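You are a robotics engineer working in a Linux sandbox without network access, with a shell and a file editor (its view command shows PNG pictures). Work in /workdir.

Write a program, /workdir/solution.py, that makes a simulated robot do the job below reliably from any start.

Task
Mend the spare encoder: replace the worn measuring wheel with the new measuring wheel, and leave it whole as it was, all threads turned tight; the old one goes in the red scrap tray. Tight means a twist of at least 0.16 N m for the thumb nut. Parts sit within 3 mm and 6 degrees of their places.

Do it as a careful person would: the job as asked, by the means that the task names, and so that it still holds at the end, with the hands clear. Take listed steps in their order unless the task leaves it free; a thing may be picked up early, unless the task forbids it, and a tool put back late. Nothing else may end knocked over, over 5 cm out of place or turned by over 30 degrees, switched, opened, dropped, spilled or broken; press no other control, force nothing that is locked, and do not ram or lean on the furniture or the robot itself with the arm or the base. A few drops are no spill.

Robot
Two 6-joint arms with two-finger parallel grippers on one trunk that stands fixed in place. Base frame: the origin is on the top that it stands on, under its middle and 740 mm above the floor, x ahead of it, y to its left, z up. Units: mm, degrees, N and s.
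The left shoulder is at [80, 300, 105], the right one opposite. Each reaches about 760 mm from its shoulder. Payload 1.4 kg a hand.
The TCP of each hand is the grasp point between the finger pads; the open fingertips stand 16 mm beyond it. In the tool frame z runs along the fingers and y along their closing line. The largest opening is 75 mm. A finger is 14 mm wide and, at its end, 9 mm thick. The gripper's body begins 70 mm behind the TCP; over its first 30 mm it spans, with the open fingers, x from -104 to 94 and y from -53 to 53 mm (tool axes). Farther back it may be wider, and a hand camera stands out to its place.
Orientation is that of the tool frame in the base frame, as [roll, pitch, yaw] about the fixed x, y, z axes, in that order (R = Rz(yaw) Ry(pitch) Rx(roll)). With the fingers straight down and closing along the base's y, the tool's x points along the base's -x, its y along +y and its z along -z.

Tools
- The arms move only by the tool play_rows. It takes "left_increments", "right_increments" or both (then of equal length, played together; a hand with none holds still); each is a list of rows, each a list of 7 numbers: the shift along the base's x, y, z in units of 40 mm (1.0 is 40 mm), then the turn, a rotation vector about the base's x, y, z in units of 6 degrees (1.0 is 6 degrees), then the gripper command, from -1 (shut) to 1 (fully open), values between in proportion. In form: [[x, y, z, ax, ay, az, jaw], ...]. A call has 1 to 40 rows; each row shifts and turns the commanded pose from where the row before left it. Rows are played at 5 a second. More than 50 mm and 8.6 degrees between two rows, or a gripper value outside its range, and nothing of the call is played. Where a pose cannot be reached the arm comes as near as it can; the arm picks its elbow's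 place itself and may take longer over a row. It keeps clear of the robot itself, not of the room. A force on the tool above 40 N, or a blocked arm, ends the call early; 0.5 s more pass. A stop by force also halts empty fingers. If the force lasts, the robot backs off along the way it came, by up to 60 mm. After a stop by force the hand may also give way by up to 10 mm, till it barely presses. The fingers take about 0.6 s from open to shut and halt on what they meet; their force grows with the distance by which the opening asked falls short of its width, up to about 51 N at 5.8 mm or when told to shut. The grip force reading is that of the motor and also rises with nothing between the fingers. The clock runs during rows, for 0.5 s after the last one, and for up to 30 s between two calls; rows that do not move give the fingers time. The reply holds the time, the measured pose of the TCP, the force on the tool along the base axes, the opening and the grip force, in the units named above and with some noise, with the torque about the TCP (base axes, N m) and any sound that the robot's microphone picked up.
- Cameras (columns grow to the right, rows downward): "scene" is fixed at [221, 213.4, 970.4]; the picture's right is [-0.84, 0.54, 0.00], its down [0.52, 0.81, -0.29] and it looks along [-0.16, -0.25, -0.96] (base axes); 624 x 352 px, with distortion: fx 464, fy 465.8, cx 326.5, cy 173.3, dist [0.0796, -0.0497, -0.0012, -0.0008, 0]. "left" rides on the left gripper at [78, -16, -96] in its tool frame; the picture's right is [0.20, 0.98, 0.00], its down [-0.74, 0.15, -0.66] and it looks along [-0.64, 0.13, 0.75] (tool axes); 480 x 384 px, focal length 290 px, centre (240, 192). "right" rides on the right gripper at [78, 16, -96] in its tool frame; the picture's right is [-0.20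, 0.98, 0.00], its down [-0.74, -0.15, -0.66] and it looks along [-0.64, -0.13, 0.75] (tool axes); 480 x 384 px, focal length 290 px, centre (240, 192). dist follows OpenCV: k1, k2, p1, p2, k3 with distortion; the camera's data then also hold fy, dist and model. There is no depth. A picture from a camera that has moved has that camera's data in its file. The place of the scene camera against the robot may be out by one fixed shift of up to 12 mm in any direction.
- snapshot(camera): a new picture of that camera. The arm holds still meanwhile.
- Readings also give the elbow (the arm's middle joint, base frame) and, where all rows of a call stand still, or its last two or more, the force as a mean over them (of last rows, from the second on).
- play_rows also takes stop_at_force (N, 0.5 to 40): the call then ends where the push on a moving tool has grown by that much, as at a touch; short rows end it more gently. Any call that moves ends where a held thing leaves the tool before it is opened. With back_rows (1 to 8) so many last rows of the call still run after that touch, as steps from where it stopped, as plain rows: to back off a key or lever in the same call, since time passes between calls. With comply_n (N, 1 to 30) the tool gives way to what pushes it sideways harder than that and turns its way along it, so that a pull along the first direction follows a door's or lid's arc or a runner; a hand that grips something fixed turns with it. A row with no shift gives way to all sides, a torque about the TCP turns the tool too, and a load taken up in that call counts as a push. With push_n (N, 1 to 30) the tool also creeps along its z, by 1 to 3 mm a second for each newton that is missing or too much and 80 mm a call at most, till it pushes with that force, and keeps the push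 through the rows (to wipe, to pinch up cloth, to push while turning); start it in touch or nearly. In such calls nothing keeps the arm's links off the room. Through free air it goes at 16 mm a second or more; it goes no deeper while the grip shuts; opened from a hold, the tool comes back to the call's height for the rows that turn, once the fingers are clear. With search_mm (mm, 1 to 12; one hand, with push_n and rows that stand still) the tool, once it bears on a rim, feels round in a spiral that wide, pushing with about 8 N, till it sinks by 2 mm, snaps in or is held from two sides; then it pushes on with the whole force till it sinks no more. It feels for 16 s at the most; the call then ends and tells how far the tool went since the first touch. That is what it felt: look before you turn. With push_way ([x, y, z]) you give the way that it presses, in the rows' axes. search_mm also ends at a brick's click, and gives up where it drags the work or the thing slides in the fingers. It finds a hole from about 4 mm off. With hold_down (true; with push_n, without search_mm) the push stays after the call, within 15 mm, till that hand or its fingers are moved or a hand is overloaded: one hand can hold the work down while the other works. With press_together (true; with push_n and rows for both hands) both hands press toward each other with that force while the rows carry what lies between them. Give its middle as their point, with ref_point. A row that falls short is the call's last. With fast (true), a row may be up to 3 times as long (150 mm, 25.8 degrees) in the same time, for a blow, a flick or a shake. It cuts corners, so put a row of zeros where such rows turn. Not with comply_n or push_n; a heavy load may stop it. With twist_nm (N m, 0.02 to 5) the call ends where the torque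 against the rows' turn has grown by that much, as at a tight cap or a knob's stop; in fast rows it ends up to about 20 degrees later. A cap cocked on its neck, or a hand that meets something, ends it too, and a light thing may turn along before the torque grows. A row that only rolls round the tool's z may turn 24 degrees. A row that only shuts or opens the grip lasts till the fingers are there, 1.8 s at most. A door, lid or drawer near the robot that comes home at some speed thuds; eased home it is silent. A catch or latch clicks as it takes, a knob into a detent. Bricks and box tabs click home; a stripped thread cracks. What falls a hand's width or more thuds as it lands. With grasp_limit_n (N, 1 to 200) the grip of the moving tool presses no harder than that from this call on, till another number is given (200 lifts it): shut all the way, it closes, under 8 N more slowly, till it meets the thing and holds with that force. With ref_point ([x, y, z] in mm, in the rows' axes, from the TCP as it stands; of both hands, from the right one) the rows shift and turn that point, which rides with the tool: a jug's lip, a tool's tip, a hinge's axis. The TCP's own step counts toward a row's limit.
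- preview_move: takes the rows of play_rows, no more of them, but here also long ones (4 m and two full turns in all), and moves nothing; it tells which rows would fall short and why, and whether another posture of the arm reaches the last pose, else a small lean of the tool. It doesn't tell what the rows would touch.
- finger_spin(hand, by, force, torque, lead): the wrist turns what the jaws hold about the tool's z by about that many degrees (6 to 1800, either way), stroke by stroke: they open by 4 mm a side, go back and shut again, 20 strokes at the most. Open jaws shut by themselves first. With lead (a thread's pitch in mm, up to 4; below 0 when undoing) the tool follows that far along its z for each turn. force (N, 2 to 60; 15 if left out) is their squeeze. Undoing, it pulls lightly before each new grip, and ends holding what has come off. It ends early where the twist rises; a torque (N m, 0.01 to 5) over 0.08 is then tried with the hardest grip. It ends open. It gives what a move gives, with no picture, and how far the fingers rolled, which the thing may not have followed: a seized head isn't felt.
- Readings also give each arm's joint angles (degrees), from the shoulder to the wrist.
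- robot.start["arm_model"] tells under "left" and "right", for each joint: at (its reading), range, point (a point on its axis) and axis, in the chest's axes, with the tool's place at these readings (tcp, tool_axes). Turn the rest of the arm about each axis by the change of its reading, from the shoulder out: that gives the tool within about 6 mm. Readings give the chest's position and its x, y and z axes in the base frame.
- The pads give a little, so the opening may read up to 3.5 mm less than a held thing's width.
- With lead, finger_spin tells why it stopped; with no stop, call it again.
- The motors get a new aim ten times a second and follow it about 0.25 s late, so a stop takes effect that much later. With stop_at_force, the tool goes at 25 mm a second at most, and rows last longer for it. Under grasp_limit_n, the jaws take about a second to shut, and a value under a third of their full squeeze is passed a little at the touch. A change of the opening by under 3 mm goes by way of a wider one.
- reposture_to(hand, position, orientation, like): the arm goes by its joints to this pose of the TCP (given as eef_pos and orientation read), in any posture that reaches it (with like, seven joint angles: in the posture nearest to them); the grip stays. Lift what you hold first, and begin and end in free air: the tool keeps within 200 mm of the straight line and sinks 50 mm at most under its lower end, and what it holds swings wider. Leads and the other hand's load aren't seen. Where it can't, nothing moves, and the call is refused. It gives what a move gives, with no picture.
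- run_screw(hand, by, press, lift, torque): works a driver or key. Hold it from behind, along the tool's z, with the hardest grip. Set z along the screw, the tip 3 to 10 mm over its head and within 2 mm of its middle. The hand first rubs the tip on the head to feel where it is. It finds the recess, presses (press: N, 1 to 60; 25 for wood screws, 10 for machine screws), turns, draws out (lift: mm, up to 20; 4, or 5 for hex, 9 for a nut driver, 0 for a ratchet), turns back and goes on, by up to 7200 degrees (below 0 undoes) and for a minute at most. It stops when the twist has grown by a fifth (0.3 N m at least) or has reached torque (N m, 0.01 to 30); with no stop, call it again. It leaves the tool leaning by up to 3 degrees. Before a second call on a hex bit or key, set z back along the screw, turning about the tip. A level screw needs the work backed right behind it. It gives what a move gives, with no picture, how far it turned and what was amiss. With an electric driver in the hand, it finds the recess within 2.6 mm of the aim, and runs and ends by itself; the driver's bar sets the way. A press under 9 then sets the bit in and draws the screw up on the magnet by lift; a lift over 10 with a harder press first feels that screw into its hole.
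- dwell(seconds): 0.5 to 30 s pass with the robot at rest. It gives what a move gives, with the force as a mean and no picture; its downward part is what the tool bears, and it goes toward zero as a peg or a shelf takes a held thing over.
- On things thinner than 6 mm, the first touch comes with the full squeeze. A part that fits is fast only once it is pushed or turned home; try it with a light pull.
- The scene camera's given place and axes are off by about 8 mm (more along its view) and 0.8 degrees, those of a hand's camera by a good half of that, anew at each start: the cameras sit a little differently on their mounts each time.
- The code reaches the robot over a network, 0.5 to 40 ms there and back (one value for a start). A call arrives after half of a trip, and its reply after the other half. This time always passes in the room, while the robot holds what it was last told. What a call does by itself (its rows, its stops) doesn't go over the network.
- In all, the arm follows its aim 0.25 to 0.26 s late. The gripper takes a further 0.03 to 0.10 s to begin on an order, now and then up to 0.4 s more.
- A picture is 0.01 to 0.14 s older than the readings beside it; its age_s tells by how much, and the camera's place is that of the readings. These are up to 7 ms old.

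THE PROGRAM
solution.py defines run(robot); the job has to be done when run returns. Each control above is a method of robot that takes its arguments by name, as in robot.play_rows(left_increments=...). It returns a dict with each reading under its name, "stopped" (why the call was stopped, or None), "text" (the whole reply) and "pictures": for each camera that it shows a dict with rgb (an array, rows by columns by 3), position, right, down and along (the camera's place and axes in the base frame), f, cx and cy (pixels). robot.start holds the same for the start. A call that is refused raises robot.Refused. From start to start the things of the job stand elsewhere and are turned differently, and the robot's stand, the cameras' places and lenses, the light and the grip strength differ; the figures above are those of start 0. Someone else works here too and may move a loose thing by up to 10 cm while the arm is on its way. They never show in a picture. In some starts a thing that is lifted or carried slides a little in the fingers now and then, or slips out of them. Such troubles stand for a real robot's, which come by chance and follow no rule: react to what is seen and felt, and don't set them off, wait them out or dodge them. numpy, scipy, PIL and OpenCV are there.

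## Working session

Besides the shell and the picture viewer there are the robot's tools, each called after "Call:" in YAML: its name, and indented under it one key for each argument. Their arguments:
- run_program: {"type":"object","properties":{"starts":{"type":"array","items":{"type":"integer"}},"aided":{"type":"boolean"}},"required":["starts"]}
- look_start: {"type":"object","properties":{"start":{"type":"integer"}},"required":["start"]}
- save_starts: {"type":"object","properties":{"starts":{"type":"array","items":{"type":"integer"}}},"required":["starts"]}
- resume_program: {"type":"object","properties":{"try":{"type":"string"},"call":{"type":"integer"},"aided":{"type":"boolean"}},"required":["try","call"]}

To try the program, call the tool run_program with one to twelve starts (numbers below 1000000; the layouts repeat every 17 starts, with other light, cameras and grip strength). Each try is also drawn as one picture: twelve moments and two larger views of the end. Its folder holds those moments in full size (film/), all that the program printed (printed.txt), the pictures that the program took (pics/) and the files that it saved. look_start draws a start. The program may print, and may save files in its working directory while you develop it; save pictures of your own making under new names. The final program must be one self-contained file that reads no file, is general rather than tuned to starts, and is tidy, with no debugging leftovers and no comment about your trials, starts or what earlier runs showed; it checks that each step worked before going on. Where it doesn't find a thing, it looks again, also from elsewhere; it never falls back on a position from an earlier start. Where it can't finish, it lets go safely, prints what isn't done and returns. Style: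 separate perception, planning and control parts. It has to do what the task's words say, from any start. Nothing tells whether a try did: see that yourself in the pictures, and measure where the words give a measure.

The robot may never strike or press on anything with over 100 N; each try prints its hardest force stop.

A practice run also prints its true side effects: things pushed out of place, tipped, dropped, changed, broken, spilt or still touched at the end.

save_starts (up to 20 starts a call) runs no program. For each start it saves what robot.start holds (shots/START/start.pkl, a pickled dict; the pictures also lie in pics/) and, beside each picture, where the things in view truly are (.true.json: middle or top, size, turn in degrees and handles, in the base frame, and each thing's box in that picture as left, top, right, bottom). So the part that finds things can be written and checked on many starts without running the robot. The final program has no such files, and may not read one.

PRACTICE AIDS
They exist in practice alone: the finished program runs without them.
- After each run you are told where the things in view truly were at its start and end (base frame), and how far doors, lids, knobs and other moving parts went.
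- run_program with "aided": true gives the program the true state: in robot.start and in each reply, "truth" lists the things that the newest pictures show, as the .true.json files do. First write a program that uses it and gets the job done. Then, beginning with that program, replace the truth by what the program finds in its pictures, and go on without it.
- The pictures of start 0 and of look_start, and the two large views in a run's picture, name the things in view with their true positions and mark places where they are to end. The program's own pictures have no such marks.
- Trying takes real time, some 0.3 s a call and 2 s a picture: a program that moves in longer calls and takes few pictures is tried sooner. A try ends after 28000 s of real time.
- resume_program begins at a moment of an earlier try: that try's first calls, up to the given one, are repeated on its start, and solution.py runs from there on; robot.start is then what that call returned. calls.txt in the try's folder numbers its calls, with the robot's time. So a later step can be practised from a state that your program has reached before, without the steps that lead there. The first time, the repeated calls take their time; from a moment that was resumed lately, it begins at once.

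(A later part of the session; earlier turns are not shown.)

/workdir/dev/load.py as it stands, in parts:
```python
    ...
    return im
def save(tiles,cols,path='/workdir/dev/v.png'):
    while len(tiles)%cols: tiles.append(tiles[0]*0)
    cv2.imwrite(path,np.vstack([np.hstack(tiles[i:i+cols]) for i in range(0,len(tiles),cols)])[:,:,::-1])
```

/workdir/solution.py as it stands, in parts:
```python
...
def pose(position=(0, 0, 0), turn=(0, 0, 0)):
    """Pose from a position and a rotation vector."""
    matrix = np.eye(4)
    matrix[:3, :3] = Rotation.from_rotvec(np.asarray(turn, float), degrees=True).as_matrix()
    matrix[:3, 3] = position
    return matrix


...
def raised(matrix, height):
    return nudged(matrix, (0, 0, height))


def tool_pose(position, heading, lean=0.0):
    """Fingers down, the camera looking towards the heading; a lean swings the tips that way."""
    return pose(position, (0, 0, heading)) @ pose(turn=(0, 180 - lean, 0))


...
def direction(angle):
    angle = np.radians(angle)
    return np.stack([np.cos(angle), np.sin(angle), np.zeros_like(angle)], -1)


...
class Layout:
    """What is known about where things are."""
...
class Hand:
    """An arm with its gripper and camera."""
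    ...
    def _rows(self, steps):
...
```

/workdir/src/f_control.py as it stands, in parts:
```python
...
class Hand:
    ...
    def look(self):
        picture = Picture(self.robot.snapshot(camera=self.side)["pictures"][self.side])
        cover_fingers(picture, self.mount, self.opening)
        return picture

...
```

View /workdir/runs/015_start12/film.png

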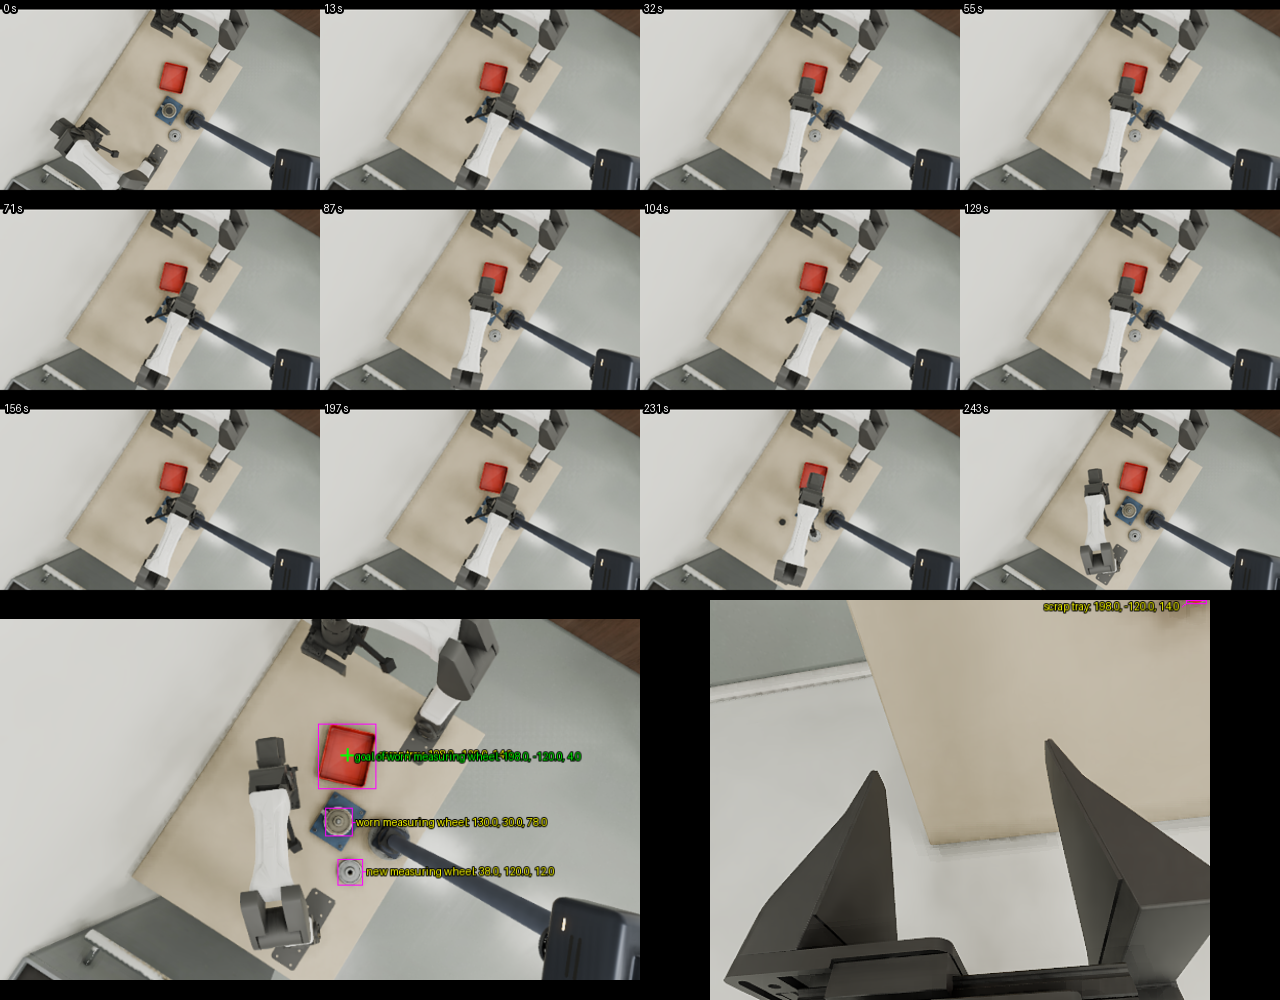

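```bash
cd /workdir && grep -n "^138" runs/015_start12/trace.txt; ls runs/015_start12/pics; python3 - <<'E'
import pickle
L=pickle.load(open('runs/015_start12/log.pkl','rb'))
print(L[138][2]['text'])
import numpy as np
print(np.round(np.array(L[138][1]['left_increments']),2))
import json
print(json.dumps(L[139][2].get('truth'),indent=0)[:3000].replace('\n',' '))
E
```

```text
167:138 travel<go<hover_over<lay_aside<do t240.3 l d[122.7  37.6 -96.6  -1.2  -0.7   9.7] p[245.8, 68.6, 48.1] o[-176.2, 1.4, 134.8] F[0.4, -0.8, -0.8] Mz0.02 w0.0 g35.0 stopped in row 10 (left hand): the held thing left the tool; the commanded pose is now the measured one
000_left.json
000_left.png
000_right.json
000_right.png
000_scene.json
000_scene.png
001_scene.json
001_scene.png
005_left.json
005_left.png
009_left.json
009_left.png
153_left.json
153_left.png
157_left.json
157_left.png
170_left.json
170_left.png
171_scene.json
171_scene.png
173_scene.json
173_scene.png
t: 240.3
left_eef_pos: [245.8, 68.6, 48.1]
left_orientation: [-176.2, 1.4, 134.8]
left_wrist_force: [0.4, -0.8, -0.8]
left_moment: [0.02, -0.02, 0.02]
left_grip_width: 0.0
left_grasp_force: 35.0
left_joint angles: [48.7, 15.7, 0.0, 104.2, 58.4, 86.3, 3.5]
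left_elbow: [121.7, 229.4, 361.2]
right_eef_pos: [303.7, -296.2, 125.8]
right_orientation: [179.7, -1.5, 179.6]
right_wrist_force: [-0.4, -0.8, -0.4]
right_moment: [-0.03, -0.01, -0.02]
right_grip_width: 75.1
right_grasp_force: 0.1
right_joint angles: [0.5, 4.7, 0.0, 99.7, 77.0, 89.6, 0.9]
right_elbow: [103.5, -301.3, 366.8]
left joints allow a turn about the tool's z of: [130.0, -120.0]
chest position: [-0.0, -0.1, 105.0]
chest axes: [[1.0, 0.0, 0.0], [0.0, 1.0, 0.0], [0.0, 0.0, 1.0]]
stopped in row 10 (left hand): the held thing left the tool; the commanded pose is now the measured one
[[-0.18  0.    0.07 -0.06  0.06 -0.25 -1.  ]
 [ 0.47  0.03  0.   -0.02 -0.02  0.27 -1.  ]
 [ 0.47  0.06  0.   -0.02 -0.02  0.27 -1.  ]
 [ 0.47  0.1   0.   -0.02 -0.02  0.27 -1.  ]
 [ 0.47  0.13 -0.04 -0.02 -0.02  0.27 -1.  ]
 [ 0.46  0.17 -0.54 -0.02 -0.03  0.27 -1.  ]
 [ 0.46  0.2  -0.54 -0.02 -0.03  0.27 -1.  ]
 [ 0.45  0.24 -0.55 -0.02 -0.03  0.27 -1.  ]
 [ 0.    0.   -0.41 -0.   -0.    0.   -1.  ]
 [ 0.    0.   -0.41  0.    0.    0.   -1.  ]]
[ { "name": "new measuring wheel", "centre": [ 38.0, 120.0, 12.0 ], "size": [ 64.0, 64.0, 24.0 ], "yaw": -104.0, "tilt": 0, "foot_top_z": [ 0.0, 24.0 ] }, { "name": "clamp washer", "centre": [ 266.0, 76.0, 5.0 ], "size": [ 30.0, 30.0, 10.0 ], "yaw": 75.0, "tilt": 180, "foot_top_z": [ 0.0, 10.0 ] }, { "name": "thumb nut", "centre": [ 211.0, 149.0, 11.0 ], "size": [ 34.0, 34.0, 21.0 ], "yaw": -2.0, "tilt": 0, "foot_top_z": [ 0.0, 21.0 ] }, { "name": "worn measuring wheel", "centre": [ 130.0, 30.0, 78.0 ], "size": [ 64.0, 64.0, 24.0 ], "yaw": -90.0, "tilt": 0, "foot_top_z": [ 66.0, 90.0 ] }, { "name": "red scrap tray", "top": [ 198.0, -120.0, 4.0 ], "size": [ 134.0, 114.0 ], "yaw": -71.0 }, { "name": "scrap tray", "centre": [ 198.0, -120.0, 14.0 ],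 "size": [ 140.0, 120.0, 28.0 ], "yaw": -71.0, "tilt": 0, "foot_top_z": [ 0.0, 28.0 ] } ]
```

```bash
cd /workdir && grep -v "^## rise" runs/015_start7/trace.txt | grep -v "regrip\|unscrew\|screw_on\|reaches" | cut -c1-250 | sed -n '60,190p'
```

```text
160 _steer<lower<reach_for_seated<lift_off<do t282.0 r d[-0.6  0.1 -0.6  0.  -0.   0. ] p[125.9, 28.4, 114.8] o[177.4, 7.1, -121.8] F[-0.5, 0.0, 2.1] Mz0.04 w41.0 g0.0 
161 look<sight_encoder<reach_for_seated<lift_off<do right new m [32, 167, 12] y-81 t0; clamp [262, 67, 5] y-74 t0; thumb [208, 136, 11] y-23 t0; worn  [130, 30, 78] y-90 t0
## fix [-11.3   2.6  -1.4  -1.   -2.6   1.6] 0.97 124
162 _steer<lower<reach_for_seated<lift_off<do t283.0 r d[-0.2 -0.1 -6.   0.2 -0.  -0.1] p[125.2, 28.0, 106.0] o[177.4, 7.0, -122.0] F[1.2, 2.1, 2.2] Mz0.09 w41.0 g0.1 
163 _steer<lower<reach_for_seated<lift_off<do t283.8 r d[ 0.3  0.1 -6.   0.3 -0.1  0. ] p[125.6, 28.7, 101.6] o[177.3, 7.2, -122.1] F[0.4, 1.2, 2.3] Mz0.05 w41.0 g0.0 
164 _steer<lower<reach_for_seated<lift_off<do t284.5 r d[ 0.  -0.4 -4.2  0.1 -0.   0.1] p[125.9, 28.9, 97.6] o[177.3, 7.3, -122.2] F[0.3, 1.0, 2.6] Mz0.02 w41.0 g0.0 
## miss [-0.3 -0.7 -0.2  0.2 -0.1  0.2]
165 grip<grasp<lift_off<do t285.4 r d[ 0.   0.   0.  -0.1  0.   0. ] p[126.0, 28.6, 96.6] o[177.3, 7.4, -122.2] F[0.1, 2.3, 2.1] Mz0.04 w20.8 g52.2 
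166 rise<lift_off<do t288.2 r d[ 0.   0.  61.1 -0.1  0.   0. ] p[126.0, 27.3, 154.8] o[177.3, 7.4, -122.3] F[-1.4, -5.9, -4.3] Mz0.01 w20.8 g52.7 
170 travel<go<hover_over<put_in_tray<do t291.0 r d[  78.6 -165.3  -39.1    1.1   -0.8   -8.1] p[202.9, -135.9, 115.2] o[177.9, 7.7, -130.4] F[0.7, 3.1, 1.1] Mz-0.05 w20.8 g52.7 
171 look<put_in_tray<do right new m [32, 167, 12] y-81 t0; clamp [262, 67, 5] y-74 t0; thumb [208, 136, 11] y-23 t0; worn  [206, -136, 98] y-98 t0
## held worn wheel 1.0 33 [ 3.2  0.  28.9] [-7.9 -0.2]
## bore in hand 0.2 9.4
## tray [ 190.7 -127.2    0. ]
172 _steer<lower<set_down<put_in_tray<do t291.9 r d[ -1.2   3.5 -15.    0.6   0.1  -0.1] p[203.2, -133.5, 101.6] o[177.4, 8.4, -130.5] F[0.4, 2.1, 1.0] Mz0.0 w20.8 g52.1 
173 _steer<lower<set_down<put_in_tray<do t292.6 r d[ -1.5   1.8 -15.    0.    0.2  -0.1] p[202.0, -132.5, 88.0] o[176.9, 8.7, -130.6] F[-0.9, 1.4, 1.7] Mz0.0 w20.8 g52.2 
174 _steer<lower<set_down<put_in_tray<do t293.4 r d[ -0.6   1.1 -15.   -0.4   0.   -0. ] p[201.2, -131.4, 73.4] o[177.0, 8.3, -130.5] F[2.1, -0.9, 1.0] Mz0.07 w20.8 g52.4 
175 _steer<lower<set_down<put_in_tray<do t294.1 r d[ -0.1   0.3 -15.   -0.1  -0.1  -0.1] p[201.2, -131.5, 58.2] o[177.0, 8.6, -130.8] F[0.5, -0.6, 2.5] Mz0.04 w20.8 g51.5 
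176 _steer<lower<set_down<put_in_tray<do t294.8 r d[-0.1  0.4 -2.8 -0.3  0.   0.1] p[201.5, -130.8, 55.3] o[177.0, 8.2, -130.7] F[1.1, -0.9, 1.1] Mz0.07 w20.8 g52.2 
177 _steer<lower<set_down<put_in_tray<do t295.6 r d[-0.3 -0.1 -5.  -0.1 -0.1  0. ] p[200.9, -130.4, 50.5] o[177.2, 8.3, -130.6] F[0.6, -0.4, 0.2] Mz0.05 w20.8 g52.3 
178 _steer<lower<set_down<put_in_tray<do t296.3 r d[ 0.2 -0.4 -5.  -0.   0.  -0. ] p[200.7, -130.7, 46.4] o[177.2, 8.3, -130.6] F[1.1, -0.7, 1.1] Mz0.03 w20.8 g52.0 
179 _steer<lower<set_down<put_in_tray<do t297.0 r d[ 0.3 -0.1 -5.  -0.   0.  -0. ] p[200.4, -130.7, 40.9] o[177.2, 8.3, -130.6] F[1.4, -0.5, 1.2] Mz0.05 w20.8 g51.9 
180 _steer<lower<set_down<put_in_tray<do t297.8 r d[ 0.5 -0.1 -5.  -0.   0.  -0. ] p[201.1, -130.0, 35.9] o[177.2, 8.4, -130.6] F[-0.1, -2.7, 2.2] Mz0.01 w20.8 g52.0 
181 _steer<lower<set_down<put_in_tray<do t298.5 r d[ 0.  -0.6 -5.  -0.1  0.1 -0. ] p[201.6, -130.1, 33.3] o[177.2, 8.4, -130.7] F[1.6, 1.4, 5.6] Mz-0.03 w20.8 g52.4 
182 _steer<lower<set_down<put_in_tray<do t299.2 r d[ 0.   0.  -5.  -0.1  0.1  0. ] p[201.7, -130.2, 33.1] o[177.2, 8.4, -130.7] F[-0.3, 0.4, 8.9] Mz-0.01 w20.8 g51.6 
## set down True [ 190.9 -126.9    2.6]
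183 relax<release<set_down<put_in_tray<do t299.9 r d[ 0.   0.   8.2 -0.1  0.1  0. ] p[201.6, -130.2, 33.5] o[177.2, 8.4, -130.7] F[-2.3, -2.0, 1.2] Mz-0.02 w20.8 g51.8 
184 grip<release<set_down<put_in_tray<do t300.9 r d[ 0.   0.   0.  -0.1  0.1  0. ] p[201.7, -130.2, 33.4] o[177.2, 8.4, -130.7] F[-1.7, -0.8, 0.7] Mz0.0 w40.5 g0.2 
185 rise<set_down<put_in_tray<do t302.4 r d[ 0.   0.  40.7 -0.1  0.1  0. ] p[200.3, -132.4, 68.1] o[177.1, 6.7, -130.8] F[-0.1, 0.0, -2.2] Mz0.02 w40.5 g0.0 
187 travel<go<go_to_rest<use<take_from_table<fetch<d t305.2 r d[ 115.9 -167.2   53.    -3.2    7.5  -51. ] p[317.6, -298.4, 125.1] o[177.2, -0.6, 178.9] F[-2.9, 0.4, -2.0] Mz0.05 w40.5 g0.1 
224 travel<go<hover_over<take_from_table<fetch<do t311.4 l d[-293.2 -124.7  -40.6   -6.6   -4.3  -79.6] p[23.3, 150.6, 77.4] o[-179.8, 12.4, 100.5] F[1.5, -2.2, 0.8] Mz0.0 w40.8 g0.1 
225 look<sight_on_table<take_from_table<fetch<do left new m [32, 167, 12] y-81 t0; clamp [262, 67, 5] y-74 t0; thumb [208, 136, 11] y-23 t0; worn  [206, -130, 16] y-98 t0
## table new wheel [ 11.7 164.8   1.3] [-0.4  0.1] 0.86 72
## bore -20.4 7.1
269 travel<go<hover_over<take_from_table<fetch<do t313.8 l d[-2.8 -5.1 -3.7 -0.1  1.1 13.9] p[18.5, 150.0, 70.4] o[-179.2, 11.4, 113.7] F[0.8, 2.3, -2.0] Mz-0.05 w40.8 g0.0 
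270 _steer<lower<take_from_table<fetch<do t314.5 l d[  1.2  -0.3 -12.   -0.7   0.3   0.2] p[19.1, 148.6, 62.3] o[-178.5, 12.3, 114.5] F[-3.7, -2.2, 2.4] Mz0.05 w40.8 g0.1 
271 _steer<lower<take_from_table<fetch<do t315.3 l d[ 0.7  0.7 -8.5  0.1  0.1 -0.3] p[19.5, 148.8, 54.5] o[-178.3, 12.5, 114.7] F[-3.1, -1.0, 0.8] Mz0.01 w40.8 g0.1 
272 _steer<lower<take_from_table<fetch<do t316.0 l d[ 0.5  0.5 -0.7  0.3  0.  -0.4] p[20.8, 148.8, 53.0] o[-178.5, 12.1, 114.2] F[-1.6, 0.9, 0.8] Mz0.07 w40.8 g0.0 
273 look<sight_on_table<take_from_table<fetch<do left new m [32, 167, 12] y-81 t0; clamp [262, 67, 5] y-74 t0; thumb [208, 136, 11] y-23 t0; worn  [206, -130, 16] y-98 t0
## table new wheel [ 12.3 164.7   1.1] [-0.4  0.2] 0.89 72
274 _steer<lower<take_from_table<fetch<do t316.8 l d[-0.   0.5 -6.  -0.   0.  -0.1] p[20.6, 148.4, 50.7] o[-178.4, 12.3, 114.3] F[-2.3, -1.7, 5.4] Mz0.05 w40.8 g0.0 
275 _steer<lower<take_from_table<fetch<do t317.5 l d[ 0.   0.  -6.  -0.1  0.4 -0. ] p[20.4, 148.1, 49.3] o[-178.2, 12.2, 114.4] F[-2.6, -3.0, 11.1] Mz0.05 w40.7 g0.0 
## miss [  0.3   1.4 -12.7   0.3  -0.7  -0.2]
276 grip<grasp<take_from_table<fetch<do t318.5 l d[ 0.   0.   0.  -0.1  0.4 -0. ] p[25.8, 151.0, 46.8] o[-179.3, 12.4, 113.5] F[-1.1, -0.5, 8.7] Mz-0.08 w0.2 g33.0 
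277 grip<grasp<take_from_table<fetch<do t319.4 l d[ 0.   0.   0.  -0.1  0.4 -0. ] p[16.0, 146.1, 48.5] o[-175.6, 12.3, 114.3] F[-2.8, -1.7, 6.7] Mz0.02 w39.9 g0.0 
## again: the fingers missed the new wheel
278 rise<withdraw<fetch<do t320.5 l d[ 0.   0.  26.9 -0.1  0.4 -0. ] p[19.0, 151.1, 63.4] o[-176.5, 10.8, 114.7] F[-1.5, 0.4, -2.3] Mz0.02 w40.2 g0.1 
279 rise<withdraw<fetch<do t321.2 l d[ 0.   0.   4.2 -0.1  0.4 -0. ] p[19.5, 150.8, 68.1] o[-176.6, 10.8, 114.6] F[-0.6, 0.6, -2.5] Mz0.03 w40.2 g0.1 
280 look<views<search<fetch<do left new m [38, 169, 12] y-81 t0; clamp [262, 67, 5] y-74 t0; thumb [208, 136, 11] y-23 t0; worn  [206, -130, 16] y-98 t0
## search new wheel [ 19.4 166.2   0. ]
316 travel<go<hover_over<take_from_table<fetch<do t323.4 l d[  5.6   0.3   5.7   0.5  -3.4 -10.9] p[27.0, 151.5, 73.5] o[179.9, 11.7, 103.0] F[0.4, -0.2, -1.9] Mz0.06 w40.2 g0.0 
317 look<sight_on_table<take_from_table<fetch<do left new m [38, 169, 12] y-81 t0; clamp [262, 67, 5] y-74 t0; thumb [208, 136, 11] y-23 t0; worn  [206, -130, 16] y-98 t0
## table new wheel [ 18.8 167.    1.1] [-0.5  0.2] 0.86 74
## bore -22.0 5.8
409 travel<go<hover_over<take_from_table<fetch<do t326.8 l d[-0.5  0.8 -3.9  0.  -0.3 -5.1] p[26.6, 150.9, 71.5] o[179.4, 12.0, 98.4] F[0.8, -1.1, -1.1] Mz0.06 w40.2 g0.0 
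410 _steer<lower<take_from_table<fetch<do t327.5 l d[  0.7   0.7 -12.   -0.3   0.4  -0.9] p[27.0, 151.7, 62.6] o[179.6, 12.2, 97.3] F[-2.3, -2.1, 3.1] Mz0.07 w40.2 g0.0 
411 _steer<lower<take_from_table<fetch<do t328.2 l d[ 0.4  0.2 -8.9 -0.2  0.3 -0.1] p[27.5, 152.2, 53.6] o[179.7, 12.4, 97.0] F[-1.3, -1.2, 2.5] Mz0.08 w40.2 g0.0 
412 look<sight_on_table<take_from_table<fetch<do left new m [38, 169, 12] y-81 t0; clamp [262, 67, 5] y-74 t0; thumb [208, 136, 11] y-23 t0; worn  [206, -130, 16] y-98 t0
## table new wheel [ 18.1 166.3   1.3] [-0.4  0.1] 0.84 69
413 _steer<lower<take_from_table<fetch<do t329.1 l d[-0.4 -0.7 -6.  -0.   0.3  0.1] p[27.4, 151.2, 48.5] o[-179.8, 12.6, 97.2] F[-2.1, -0.3, 2.6] Mz0.09 w40.2 g0.1 
414 _steer<lower<take_from_table<fetch<do t329.8 l d[-0.3 -0.  -6.   0.2 -0.   0.1] p[26.9, 151.0, 42.3] o[-179.8, 12.6, 97.1] F[-0.9, 0.3, 3.4] Mz-0.03 w40.2 g0.0 
415 _steer<lower<take_from_table<fetch<do t330.5 l d[ 0.   0.1 -5.5  0.2 -0.   0.2] p[25.5, 150.0, 39.8] o[-179.3, 12.5, 97.2] F[-0.9, -1.7, 5.1] Mz-0.02 w40.2 g0.1 
416 _steer<lower<take_from_table<fetch<do t331.3 l d[ 0.   0.  -3.  -0.1  0.4 -0. ] p[23.3, 148.5, 37.9] o[-178.2, 12.5, 97.5] F[-3.3, -3.5, 8.6] Mz0.07 w40.2 g0.1 
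417 _steer<lower<take_from_table<fetch<do t332.0 l d[ 0.   0.  -2.  -0.1  0.4 -0. ] p[22.1, 147.9, 37.2] o[-177.7, 12.5, 97.7] F[-2.1, -4.3, 7.6] Mz0.05 w40.2 g0.1 
## miss [ 4.9  3.3 -0.4  0.5 -2.5 -0.1]
418 grip<grasp<take_from_table<fetch<do t332.9 l d[ 0.   0.   0.  -0.1  0.4 -0. ] p[22.5, 147.7, 37.4] o[-177.2, 12.7, 98.4] F[-3.9, -2.3, 9.9] Mz0.13 w23.7 g52.4 
419 rise<take_from_table<fetch<do t334.1 l d[ 0.   0.  27.6 -0.1  0.4 -0. ] p[25.1, 153.6, 53.0] o[-177.9, 11.6, 97.9] F[0.6, 0.9, -2.2] Mz0.03 w23.7 g52.9 
420 rise<take_from_table<fetch<do t334.8 l d[ 0.   0.   4.8 -0.1  0.4 -0. ] p[26.3, 153.2, 58.4] o[-177.8, 11.9, 97.6] F[-0.1, 0.6, -4.7] Mz0.02 w23.7 g51.3 
421 look<take_from_table<fetch<do left new m [35, 174, 33] y-81 t1; clamp [262, 67, 5] y-74 t0; thumb [208, 136, 11] y-23 t0; worn  [206, -130, 16] y-98 t0
## held new wheel 0.88 63 [ 5.5  0.9 29.9] [-7.7 -2.9]
## bore in hand 28.2 6.5
423 travel<go<bring_over_stud<slide_on<do t337.7 l d[  97.1 -137.6   95.4    0.6   -0.5   23.1] p[120.2, 17.1, 155.8] o[-178.1, 11.6, 120.4] F[-1.3, 2.9, -2.2] Mz0.02 w23.6 g51.6 
424 look<sight_encoder<bring_over_stud<slide_on<do left new m [125, 30, 130] y-54 t28; clamp [262, 67, 5] y-74 t0; thumb [208, 136, 11] y-23 t0; worn  [206, -130, 16] y-98 t0
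## held new wheel 0.53 36 [-1.4  0.5 33.4] [ 7.2 -4.1]
## bore in hand 12.1 1.8
## fix [-12.3  18.3  -7.6   2.6   1.8   0.4] 0.97 67
425 _steer<lower<bring_over_stud<slide_on<do t338.7 l d[ 5.8 -3.  -2.8  0.1  0.8  0.1] p[127.2, 13.9, 152.8] o[-177.8, 10.9, 121.1] F[-3.0, 3.6, -2.7] Mz0.06 w23.6 g52.0 
426 look<sight_encoder<bring_over_stud<slide_on<do left new m [132, 27, 127] y-53 t28; clamp [262, 67, 5] y-74 t0; thumb [208, 136, 11] y-23 t0; worn  [206, -130, 16] y-98 t0
## held new wheel 0.53 36 [-1.1 -0.2 31.4] [ 5.3 -2.3]
## bore in hand -28.4 1.5
## fix [-11.8  17.9  -7.2   2.6   1.9   0.4] 0.98 63
## miss [ 0.9 -0.7 -0.2 -0.3  0.3 -0.6]
427 _steer<lower<slide_on<do t339.8 l d[ 0.4 -0.4 -4.  -0.2  0.2 -0.3] p[127.5, 13.9, 152.6] o[-177.5, 10.8, 120.8] F[-2.0, 3.9, -1.1] Mz0.06 w23.6 g51.7 
428 _steer<lower<slide_on<do t340.5 l d[ 0.   0.  -4.  -0.   0.1 -0. ] p[127.7, 14.1, 152.4] o[-177.5, 10.8, 120.8] F[-1.5, -2.3, 4.8] Mz0.09 w23.6 g52.1 
## gap 48.8 [ 0.4 -0.9  0.2 -0.3  0.  -0.2]
429 wiggle<slide_on<do t346.2 l d[-0.   0.   0.  -0.1  0.2 -0.3] p[125.6, 19.4, 144.0] o[-177.4, 9.0, 119.7] F[1.4, -2.0, 1.3] Mz-0.08 w23.6 g52.1 
430 _steer<lower<slide_on<do t347.0 l d[ 1.2 -3.1 -4.  -0.9 -0.4  0.5] p[125.7, 19.2, 142.3] o[-177.4, 8.9, 120.2] F[-0.9, -1.6, 1.6] Mz-0.03 w23.6 g51.7 
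431 _steer<lower<slide_on<do t347.7 l d[ 1.2 -3.  -4.  -1.  -0.4  0.2] p[125.7, 18.7, 135.3] o[-177.4, 8.9, 120.5] F[-0.4, -1.9, 2.5] Mz-0.03 w23.6 g51.9 
432 _steer<lower<slide_on<do t348.4 l d[ 1.2 -1.9 -4.  -1.  -0.5  0.1] p[125.8, 18.7, 132.8] o[-177.3, 9.4, 120.8] F[0.4, -1.6, 3.4] Mz-0.06 w23.6 g52.0 
433 _steer<lower<slide_on<do t349.2 l d[ 1.1  0.  -4.  -0.2 -0.4 -0.1] p[125.9, 18.9, 132.8] o[-177.1, 10.2, 120.8] F[0.1, -3.9, 7.4] Mz-0.02 w23.6 g51.8 
434 _steer<lower<slide_on<do t349.9 l d[ 0.   0.  -4.   0.   0.1 -0. ] p[125.8, 18.9, 132.6] o[-176.9, 11.1, 120.9] F[-0.6, -1.1, 5.8] Mz-0.02 w23.7 g51.9 
## gap 29.0 [ 2.3 -5.7 20.   0.3 -0.3 -0.2]
435 wiggle<slide_on<do t355.4 l d[-0.  -0.  -0.  -0.1  0.2 -0.3] p[130.0, 13.3, 128.0] o[-176.7, 12.2, 120.7] F[-0.5, 1.5, 1.4] Mz-0.05 w23.1 g52.3 
436 _steer<lower<slide_on<do t356.2 l d[ 0.   0.  -4.   0.   0.1  0. ] p[130.4, 11.8, 125.3] o[-176.7, 12.6, 120.8] F[-1.1, -0.9, 2.8] Mz-0.08 w20.4 g51.7 
437 _steer<lower<slide_on<do t356.9 l d[ 0.   0.  -4.   0.   0.1 -0. ] p[130.0, 12.1, 120.4] o[-176.6, 12.5, 121.0] F[0.0, 0.7, 2.4] Mz-0.02 w20.4 g51.9 
438 _steer<lower<slide_on<do t357.6 l d[-1.   0.5 -4.   0.8  0.1 -0.1] p[129.1, 11.9, 118.2] o[-176.7, 12.2, 121.0] F[-0.6, 0.8, 2.7] Mz-0.02 w20.4 g51.8 
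439 _steer<lower<slide_on<do t358.4 l d[-0.5  0.6 -4.   0.6  0.1 -0.1] p[129.1, 11.8, 117.4] o[-176.7, 12.1, 120.9] F[-0.4, 1.1, 3.6] Mz-0.02 w20.4 g52.0 
440 _steer<lower<slide_on<do t359.1 l d[ 0.   0.  -4.  -0.   0.1 -0. ] p[128.5, 11.5, 116.0] o[-176.7, 12.1, 120.8] F[1.1, -1.5, 6.4] Mz-0.09 w20.4 g52.3 
## gap 12.4 [-0.4  1.7 36.6  1.3  0.  -0.1]
441 wiggle<slide_on<do t364.6 l d[-0.   0.   0.  -0.1  0.2 -0.3] p[129.2, 10.9, 110.5] o[-177.0, 12.0, 120.4] F[0.6, -1.9, 2.7] Mz-0.11 w20.4 g52.3 
442 _steer<lower<slide_on<do t365.4 l d[ 0.   0.  -4.  -0.   0.1 -0. ] p[129.1, 10.8, 110.2] o[-177.0, 11.9, 120.4] F[-0.1, -2.1, 7.7] Mz-0.02 w20.4 g51.8 
443 _steer<lower<slide_on<do t366.1 l d[ 0.   0.  -4.  -0.   0.1 -0. ] p[128.8, 10.8, 109.2] o[-177.0, 12.0, 120.4] F[0.4, -3.8, 10.1] Mz-0.03 w20.4 g51.8 
## gap 5.6 [-0.7  2.4 43.4  1.   0.2  0.3]
444 wiggle<slide_on<do t371.6 l d[ 0.   0.  -0.  -0.1  0.2 -0.3] p[128.5, 10.4, 104.0] o[-176.8, 12.0, 120.3] F[-1.4, 1.9, 2.9] Mz-0.09 w20.4 g51.6 
445 _steer<lower<slide_on<do t372.4 l d[ 0.   0.  -4.  -0.   0.1 -0. ] p[128.4, 10.4, 103.9] o[-176.8, 12.0, 120.3] F[-1.2, -0.8, 7.6] Mz-0.04 w20.4 g52.8 
## gap 0.3 [-0.3  2.8 48.7  1.1  0.   0.4]
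446 relax<release<slide_on<do t373.1 l d[ 0.   0.   8.5 -0.   0.1 -0. ] p[128.6, 10.4, 104.2] o[-176.8, 12.0, 120.3] F[-2.1, 3.7, -0.2] Mz-0.05 w20.4 g52.0 
447 grip<release<slide_on<do t374.0 l d[ 0.   0.   0.  -0.   0.1 -0. ] p[130.5, 5.8, 104.6] o[-176.4, 13.1, 120.6] F[-1.7, 0.7, -0.5] Mz-0.03 w40.8 g0.0 
448 rise<withdraw<slide_on<do t375.6 l d[ 0.   0.  42.5 -0.   0.1 -0. ] p[132.0, 3.4, 144.3] o[-176.3, 13.6, 120.8] F[-2.0, 3.0, -1.9] Mz-0.02 w40.8 g0.1 
449 rise<withdraw<slide_on<do t376.4 l d[ 0.   0.   1.9 -0.   0.1 -0. ] p[131.9, 4.5, 145.8] o[-176.3, 13.4, 120.8] F[-2.3, 5.9, -3.5] Mz-0.01 w40.8 g0.1 
450 look<sight_encoder<slide_on<do left new m [130, 30, 78] y-30 t0; clamp [262, 67, 5] y-74 t0; thumb [208, 136, 11] y-23 t0; worn  [206, -130, 16] y-98 t0
## fix [-9.4 16.3 -7.6  3.3  3.1  0.3] 0.93 82
## seated [-0.1  0.1  0.1] 0.8648648648648649
454 travel<go<hover_over<take_from_table<fetch<do t379.2 l d[125.   49.2 -81.3  11.6   0.5   9.4] p[256.9, 49.6, 72.2] o[177.7, 4.5, 129.9] F[-0.3, -0.8, 3.1] Mz0.04 w44.6 g0.1 
455 look<sight_on_table<take_from_table<fetch<do left new m [130, 30, 78] y-30 t0; clamp [262, 67, 5] y-74 t0; thumb [208, 136, 11] y-23 t0; worn  [206, -130, 16] y-98 t0
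## table washer [248.9  72.4  -1.2] [-0.2  0. ] 0.86 42
456 _steer<lower<take_from_table<fetch<do t380.1 l d[  1.    4.6 -12.    0.3   0.3  -0.5] p[257.5, 55.3, 58.6] o[177.5, 3.7, 129.4] F[-3.1, 2.2, 1.0] Mz0.04 w44.6 g0.0 
457 _steer<lower<take_from_table<fetch<do t380.8 l d[  0.6   0.6 -12.   -0.2   0.   -0.1] p[257.5, 54.8, 47.0] o[177.5, 3.7, 129.4] F[-0.6, -2.0, 2.3] Mz0.05 w44.6 g0.2 
458 _steer<lower<take_from_table<fetch<do t381.6 l d[ 0.6  0.9 -6.3 -0.2  0.  -0.1] p[260.1, 56.4, 40.0] o[177.6, 3.8, 129.5] F[0.0, -0.2, 2.9] Mz0.09 w44.6 g0.0 
459 look<sight_on_table<take_from_table<fetch<do left new m [130, 30, 78] y-30 t0; clamp [262, 67, 5] y-74 t0; thumb [208, 136, 11] y-23 t0; worn  [206, -130, 16] y-98 t0
## table washer [248.5  72.5  -0.8] [ 0.6 -0.1] 0.9 43
460 _steer<lower<take_from_table<fetch<do t382.4 l d[-1.6 -0.1 -6.  -0.1  0.  -0.2] p[259.0, 57.0, 34.6] o[177.6, 3.9, 129.2] F[-0.2, -1.0, 1.8] Mz-0.01 w44.6 g0.2 
461 _steer<lower<take_from_table<fetch<do t383.1 l d[-0.8 -0.6 -6.  -0.1  0.1  0. ] p[259.0, 56.8, 28.6] o[177.6, 3.9, 129.2] F[-0.4, 0.1, 1.9] Mz0.04 w44.6 g0.1 
462 _steer<lower<take_from_table<fetch<do t383.9 l d[-0.8 -0.4 -4.5 -0.1  0.1  0. ] p[258.5, 57.0, 23.5] o[177.6, 3.9, 129.1] F[-0.4, 0.4, 1.4] Mz0.04 w44.6 g0.1 
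## miss [-0.6 -0.8  0.6 -0.2  0.1  0.1]
463 grip<grasp<take_from_table<fetch<do t385.0 l d[ 0.  0.  0.  0. -0.  0.] p[258.4, 56.7, 22.2] o[177.6, 4.0, 129.1] F[0.8, -0.3, 2.1] Mz0.04 w26.5 g51.7 
464 rise<take_from_table<fetch<do t386.1 l d[ 0.  0. 25.  0. -0.  0.] p[255.7, 60.0, 36.8] o[177.6, 2.4, 129.0] F[-1.4, 3.2, -3.3] Mz-0.03 w26.5 g52.1 
465 rise<take_from_table<fetch<do t386.9 l d[ 0.   0.   8.3  0.  -0.   0. ] p[256.7, 59.7, 45.6] o[177.6, 2.5, 129.1] F[3.6, -4.1, -2.3] Mz0.04 w26.5 g52.0 
466 look<take_from_table<fetch<do left new m [130, 30, 78] y-30 t0; clamp [261, 70, 28] y-73 t1; thumb [208, 136, 11] y-23 t0; worn  [206, -130, 16] y-98 t0
## held washer 0.97 28 [ 0.1 -0.4 15. ] [-1.9  0.2]
468 travel<go<bring_over_stud<slide_on<do t389.5 l d[-134.1  -42.4   91.3   -1.4   -1.1  -27.2] p[124.3, 14.9, 141.8] o[177.0, 4.8, 102.5] F[0.7, -5.8, 3.0] Mz0.04 w26.5 g52.2 
```

```bash
cd /workdir && cat > dev/at.py <<'E'
"""at.py run idx idx ... : montage of the snapshots with these log indices"""
import sys,pickle,numpy as np,cv2
L=pickle.load(open(f'/workdir/runs/{sys.argv[1]}/log.pkl','rb')); tiles=[]
for a in sys.argv[2:]:
    p=a.split(':'); i=int(p[0]); n,k,o=L[i]; im=o['pictures'][k['camera']]['rgb']
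    if len(p)>1:
        cx,cy,h=map(int,p[1].split(',')); s=400/(2*h)
        im=cv2.warpAffine(np.ascontiguousarray(im),np.array([[s,0,-(cx-h)*s],[0,s,-(cy-h)*s]]),(400,400),flags=cv2.INTER_CUBIC)
    t=np.zeros((400,480,3),np.uint8); 
    if im.shape[1]>480: im=cv2.resize(im,(480,int(480*im.shape[0]/im.shape[1])))
    t[:im.shape[0],:im.shape[1]]=im; cv2.putText(t,a,(3,14),0,0.5,(0,255,0)); tiles.append(t)
c=3 if len(tiles)>2 else len(tiles)
while len(tiles)%c: tiles.append(tiles[0]*0)
cv2.imwrite('/workdir/dev/v.png',np.vstack([np.hstack(tiles[i:i+c]) for i in range(0,len(tiles),c)])[:,:,::-1])
E
python3 dev/at.py 015_start7 225 273 280 412 421 424
```

```text
(no output)
```

View /workdir/dev/v.png

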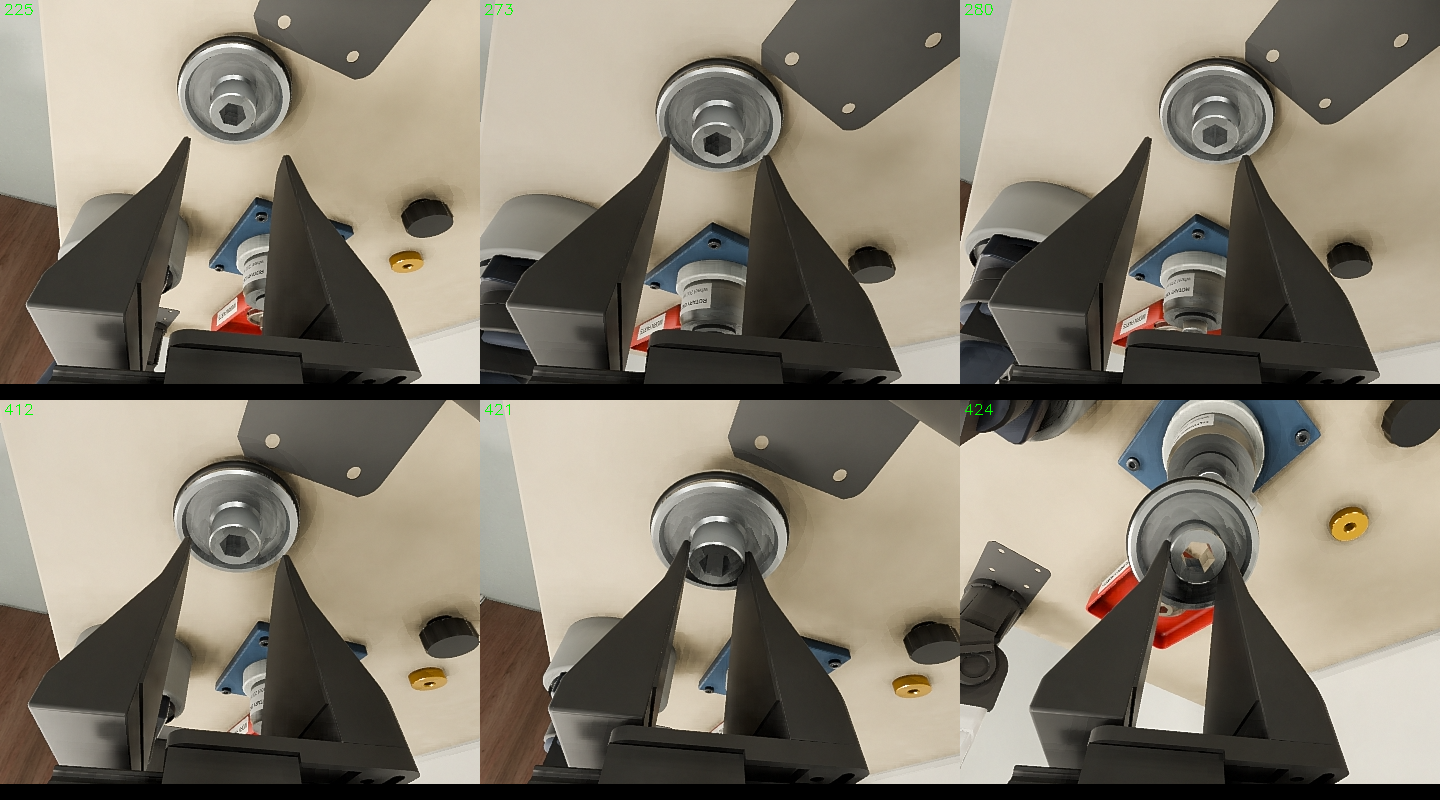

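```bash
cd /workdir && ls runs/015_start7/film; python3 - <<'E'
import pickle,numpy as np
L=pickle.load(open('runs/015_start7/log.pkl','rb'))
for i in (272,274,275,276,277,414,415,416,417,418):
    o=L[i][2]; print(i,o['left_joint angles'] if 'left_joint angles' in o else [k for k in o if 'joint' in k], o['left_elbow'], o['left_moment'], o['left_wrist_force'])
m=L[0][2]['arm_model']['left']
for k in m: print(k,np.round(m[k],1).tolist())
E
cat dev/kin.py | head -50
```

```text
00_0s.png
01_31s.png
02_54s.png
03_87s.png
04_124s.png
05_161s.png
06_233s.png
07_293s.png
08_406s.png
09_583s.png
10_649s.png
11_732s.png
272 [101.5, -27.7, 0.0, 140.8, 56.1, 95.8, 35.0] [81.1, 399.6, 338.3] [0.05, -0.01, 0.07] [-1.6, 0.9, 0.8]
274 [101.6, -27.6, 0.0, 141.4, 55.3, 95.9, 35.1] [81.7, 400.7, 340.5] [0.24, -0.12, 0.05] [-2.3, -1.7, 5.4]
275 [101.4, -27.6, 0.0, 141.7, 54.9, 95.6, 35.1] [79.7, 402.6, 337.6] [0.48, -0.32, 0.05] [-2.6, -3.0, 11.1]
276 [100.7, -28.0, 0.0, 142.5, 54.9, 96.3, 33.5] [81.2, 404.1, 337.5] [0.19, -0.1, -0.08] [-1.1, -0.5, 8.7]
277 [100.6, -28.5, 0.0, 142.6, 53.3, 93.3, 34.1] [81.5, 403.4, 335.2] [0.22, -0.16, 0.02] [-2.8, -1.7, 6.7]
414 [101.6, -27.9, 0.0, 143.5, 52.4, 93.9, 18.3] [78.8, 400.6, 341.6] [0.08, -0.02, -0.03] [-0.9, 0.3, 3.4]
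415 [101.4, -27.4, 0.0, 143.8, 51.5, 93.3, 18.3] [79.3, 402.8, 339.0] [0.43, 0.0, -0.02] [-0.9, -1.7, 5.1]
416 [101.0, -27.3, 0.0, 144.2, 50.7, 92.2, 18.0] [78.8, 398.2, 339.2] [0.92, 0.08, 0.07] [-3.3, -3.5, 8.6]
417 [100.8, -27.2, 0.0, 144.4, 50.1, 91.7, 18.1] [78.8, 398.2, 339.2] [0.85, 0.03, 0.05] [-2.1, -4.3, 7.6]
418 [100.3, -27.5, 0.0, 144.6, 50.0, 91.4, 18.2] [79.4, 400.0, 339.5] [0.59, -0.16, 0.13] [-3.9, -2.3, 9.9]
at [0.6, 4.4, 0.0, 101.2, 74.7, 89.6, 0.6]
range [[-148.0, 173.0], [-88.0, 118.0], [0.0, 0.0], [2.0, 175.0], [-88.0, 88.0], [2.0, 178.0], [-118.0, 118.0]]
point [[60.0, 300.0, -40.9], [80.0, 299.8, 0.0], [80.0, 299.8, 0.0], [100.2, 299.6, 263.3], [352.3, 296.9, 255.2], [391.4, 296.5, 181.0], [351.7, 296.7, 145.9]]
axis [[0.0, 0.0, -1.0], [0.0, 1.0, 0.0], [0.0, 0.0, 0.0], [0.0, 1.0, 0.0], [0.0, 1.0, 0.0], [1.0, -0.0, -0.0], [0.0, 0.0, 1.0]]
import numpy as np
from scipy.spatial.transform import Rotation as Rot
class Kin:
    def __init__(s,start,h):
        m=start['arm_model'][h]
        s.idx=[0,1,3,4,5,6]
        s.at=np.array(m['at'])[s.idx]; s.rng=np.array(m['range'])[s.idx]
        c=np.array(start['chest position'])
        s.pt=np.array(m['point'])[s.idx]+c; ax=np.array(m['axis'])[s.idx]; s.ax=ax/np.linalg.norm(ax,axis=1)[:,None]
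        s.tcp=np.array(m['tcp'])+c; s.R=Rot.from_matrix(np.array(m['tool_axes']).T).as_matrix()
    def fk(s,q,full=False):
        R=np.eye(3); t=np.zeros(3); P=[];A=[]
        for i in range(6):
            P.append(R@s.pt[i]+t); A.append(R@s.ax[i])
            Ri=Rot.from_rotvec(s.ax[i]*np.radians(q[i]-s.at[i])).as_matrix()
            t=t+R@(s.pt[i]-Ri@s.pt[i]); R=R@Ri
        p=R@s.tcp+t; Rt=R@s.R
        if full: return p,Rt,np.array(P),np.array(A)
        return p,Rt
    def jac(s,q):
        p,R,P,A=s.fk(q,True)
        return np.vstack([np.cross(A,p-P).T*np.pi/180,A.T])
    def ik(s,p,R,q0=None):
        q=np.array(s.at if q0 is None else q0,float)
        W=np.diag([1,1,1,3,3,3.])
        for _ in range(60):
            pc,Rc=s.fk(q)
            e=np.r_[p-pc,Rot.from_matrix(R@Rc.T).as_rotvec(degrees=True)]
            if np.abs(e).max()<1e-3: break
            J=W@s.jac(q); dq=np.linalg.solve(J.T@J+1e-3*np.eye(6),J.T@W@e)
            q+=dq*min(1,15/np.abs(dq).max())
        return q
def down(yaw,tilt=0):
    return (Rot.from_euler('z',yaw,degrees=True)*Rot.from_euler('y',tilt,degrees=True)*Rot.from_euler('xyz',[180,0,180],degrees=True)).as_matrix()Traceback (most recent call last):
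  File "<stdin>", line 6, in <module>
    return _wrapfunc(a, 'round', decimals=decimals, out=out)
    return _wrapit(obj, method, *args, **kwds)
    result = getattr(arr, method)(*args, **kwds)
numpy._core._exceptions._UFuncOutputCastingError: Cannot cast ufunc 'multiply' output from dtype('float64') to dtype('bool') with casting rule 'same_kind'
```

View /workdir/runs/015_start7/film.png

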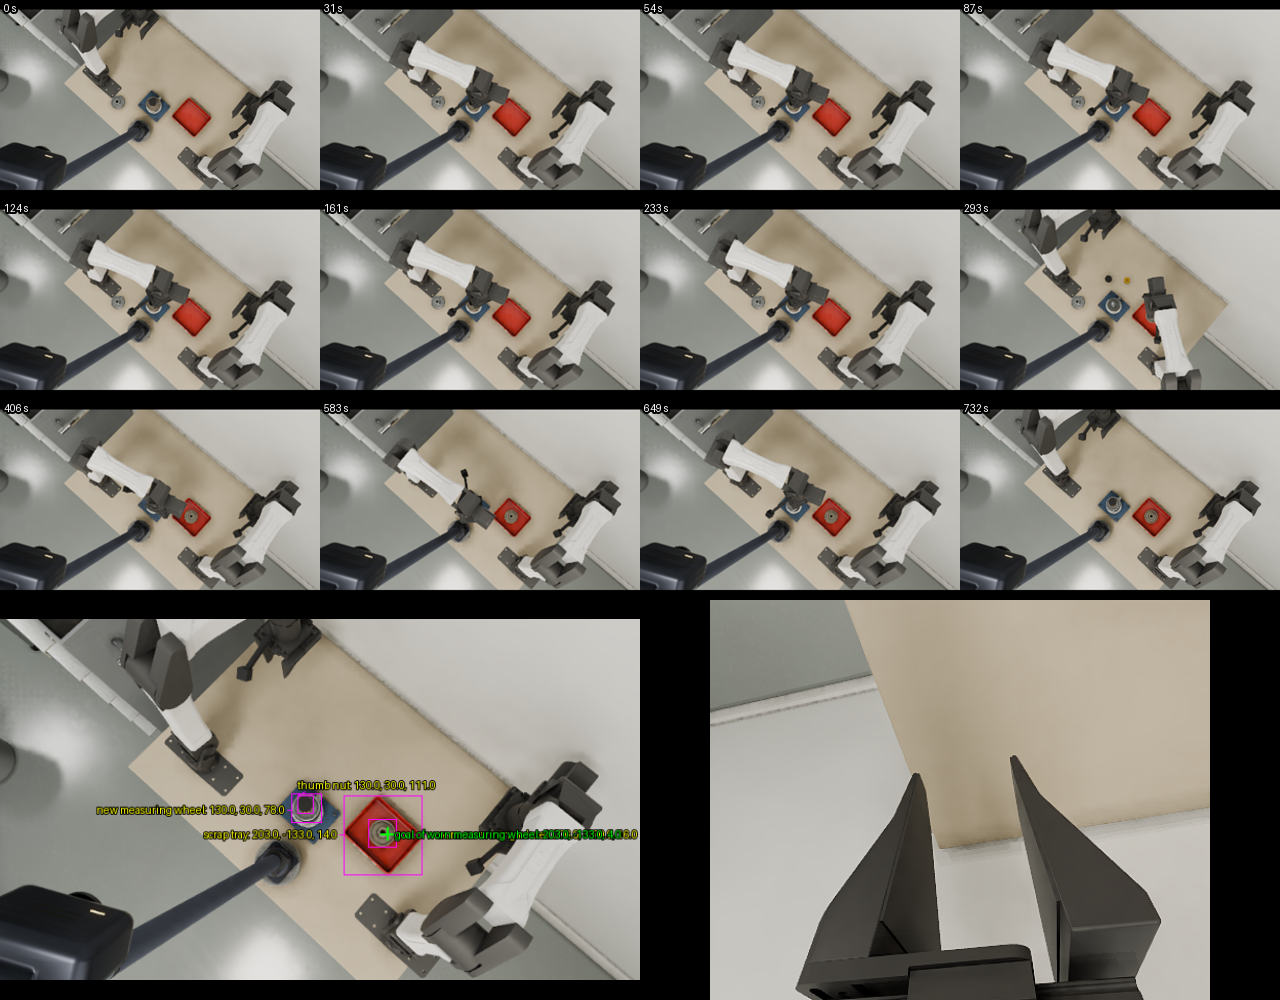

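```bash
cd /workdir && cat src/[a-y]_*.py > solution.py && cat >> solution.py <<'E'


def run(robot):
    import re
    hand = Hand(robot, "left"); layout = Layout(pose((130, 30, 0)), None, []); seen = {}
    for lean in (8, 0, -10):
        print("lean", lean)
        for r in (90, 100, 110, 120, 130, 140):
            line = ""
            for rel in range(-120, 121, 20):
                place = hand.foot + r * direction(-60.0) + [0, 0, 20]
                grip = tool_pose(place, -60 + rel, lean) @ pose((0, 0, -10))
                way = [tool_pose(hand.foot + 220 * direction(-60.0) + [0, 0, 100], -60), tool_pose(hand.foot + 220 * direction(-60.0) + [0, 0, 100], -60 + rel), raised(grip, 50), grip]
                rows, _ = hand._rows([(t, 41) for t in way])
                text = robot.preview_move(**rows)["text"]
                key = re.sub(r"[\d.]+", "#", text)[:200]
                seen.setdefault(key, (len(seen), text))
                line += " ." if "short" not in text else " %d" % seen[key][0]
            print(r, line)
    for k, v in seen.values(): print(k, v[:400])
E
```

```text
(no output)
```

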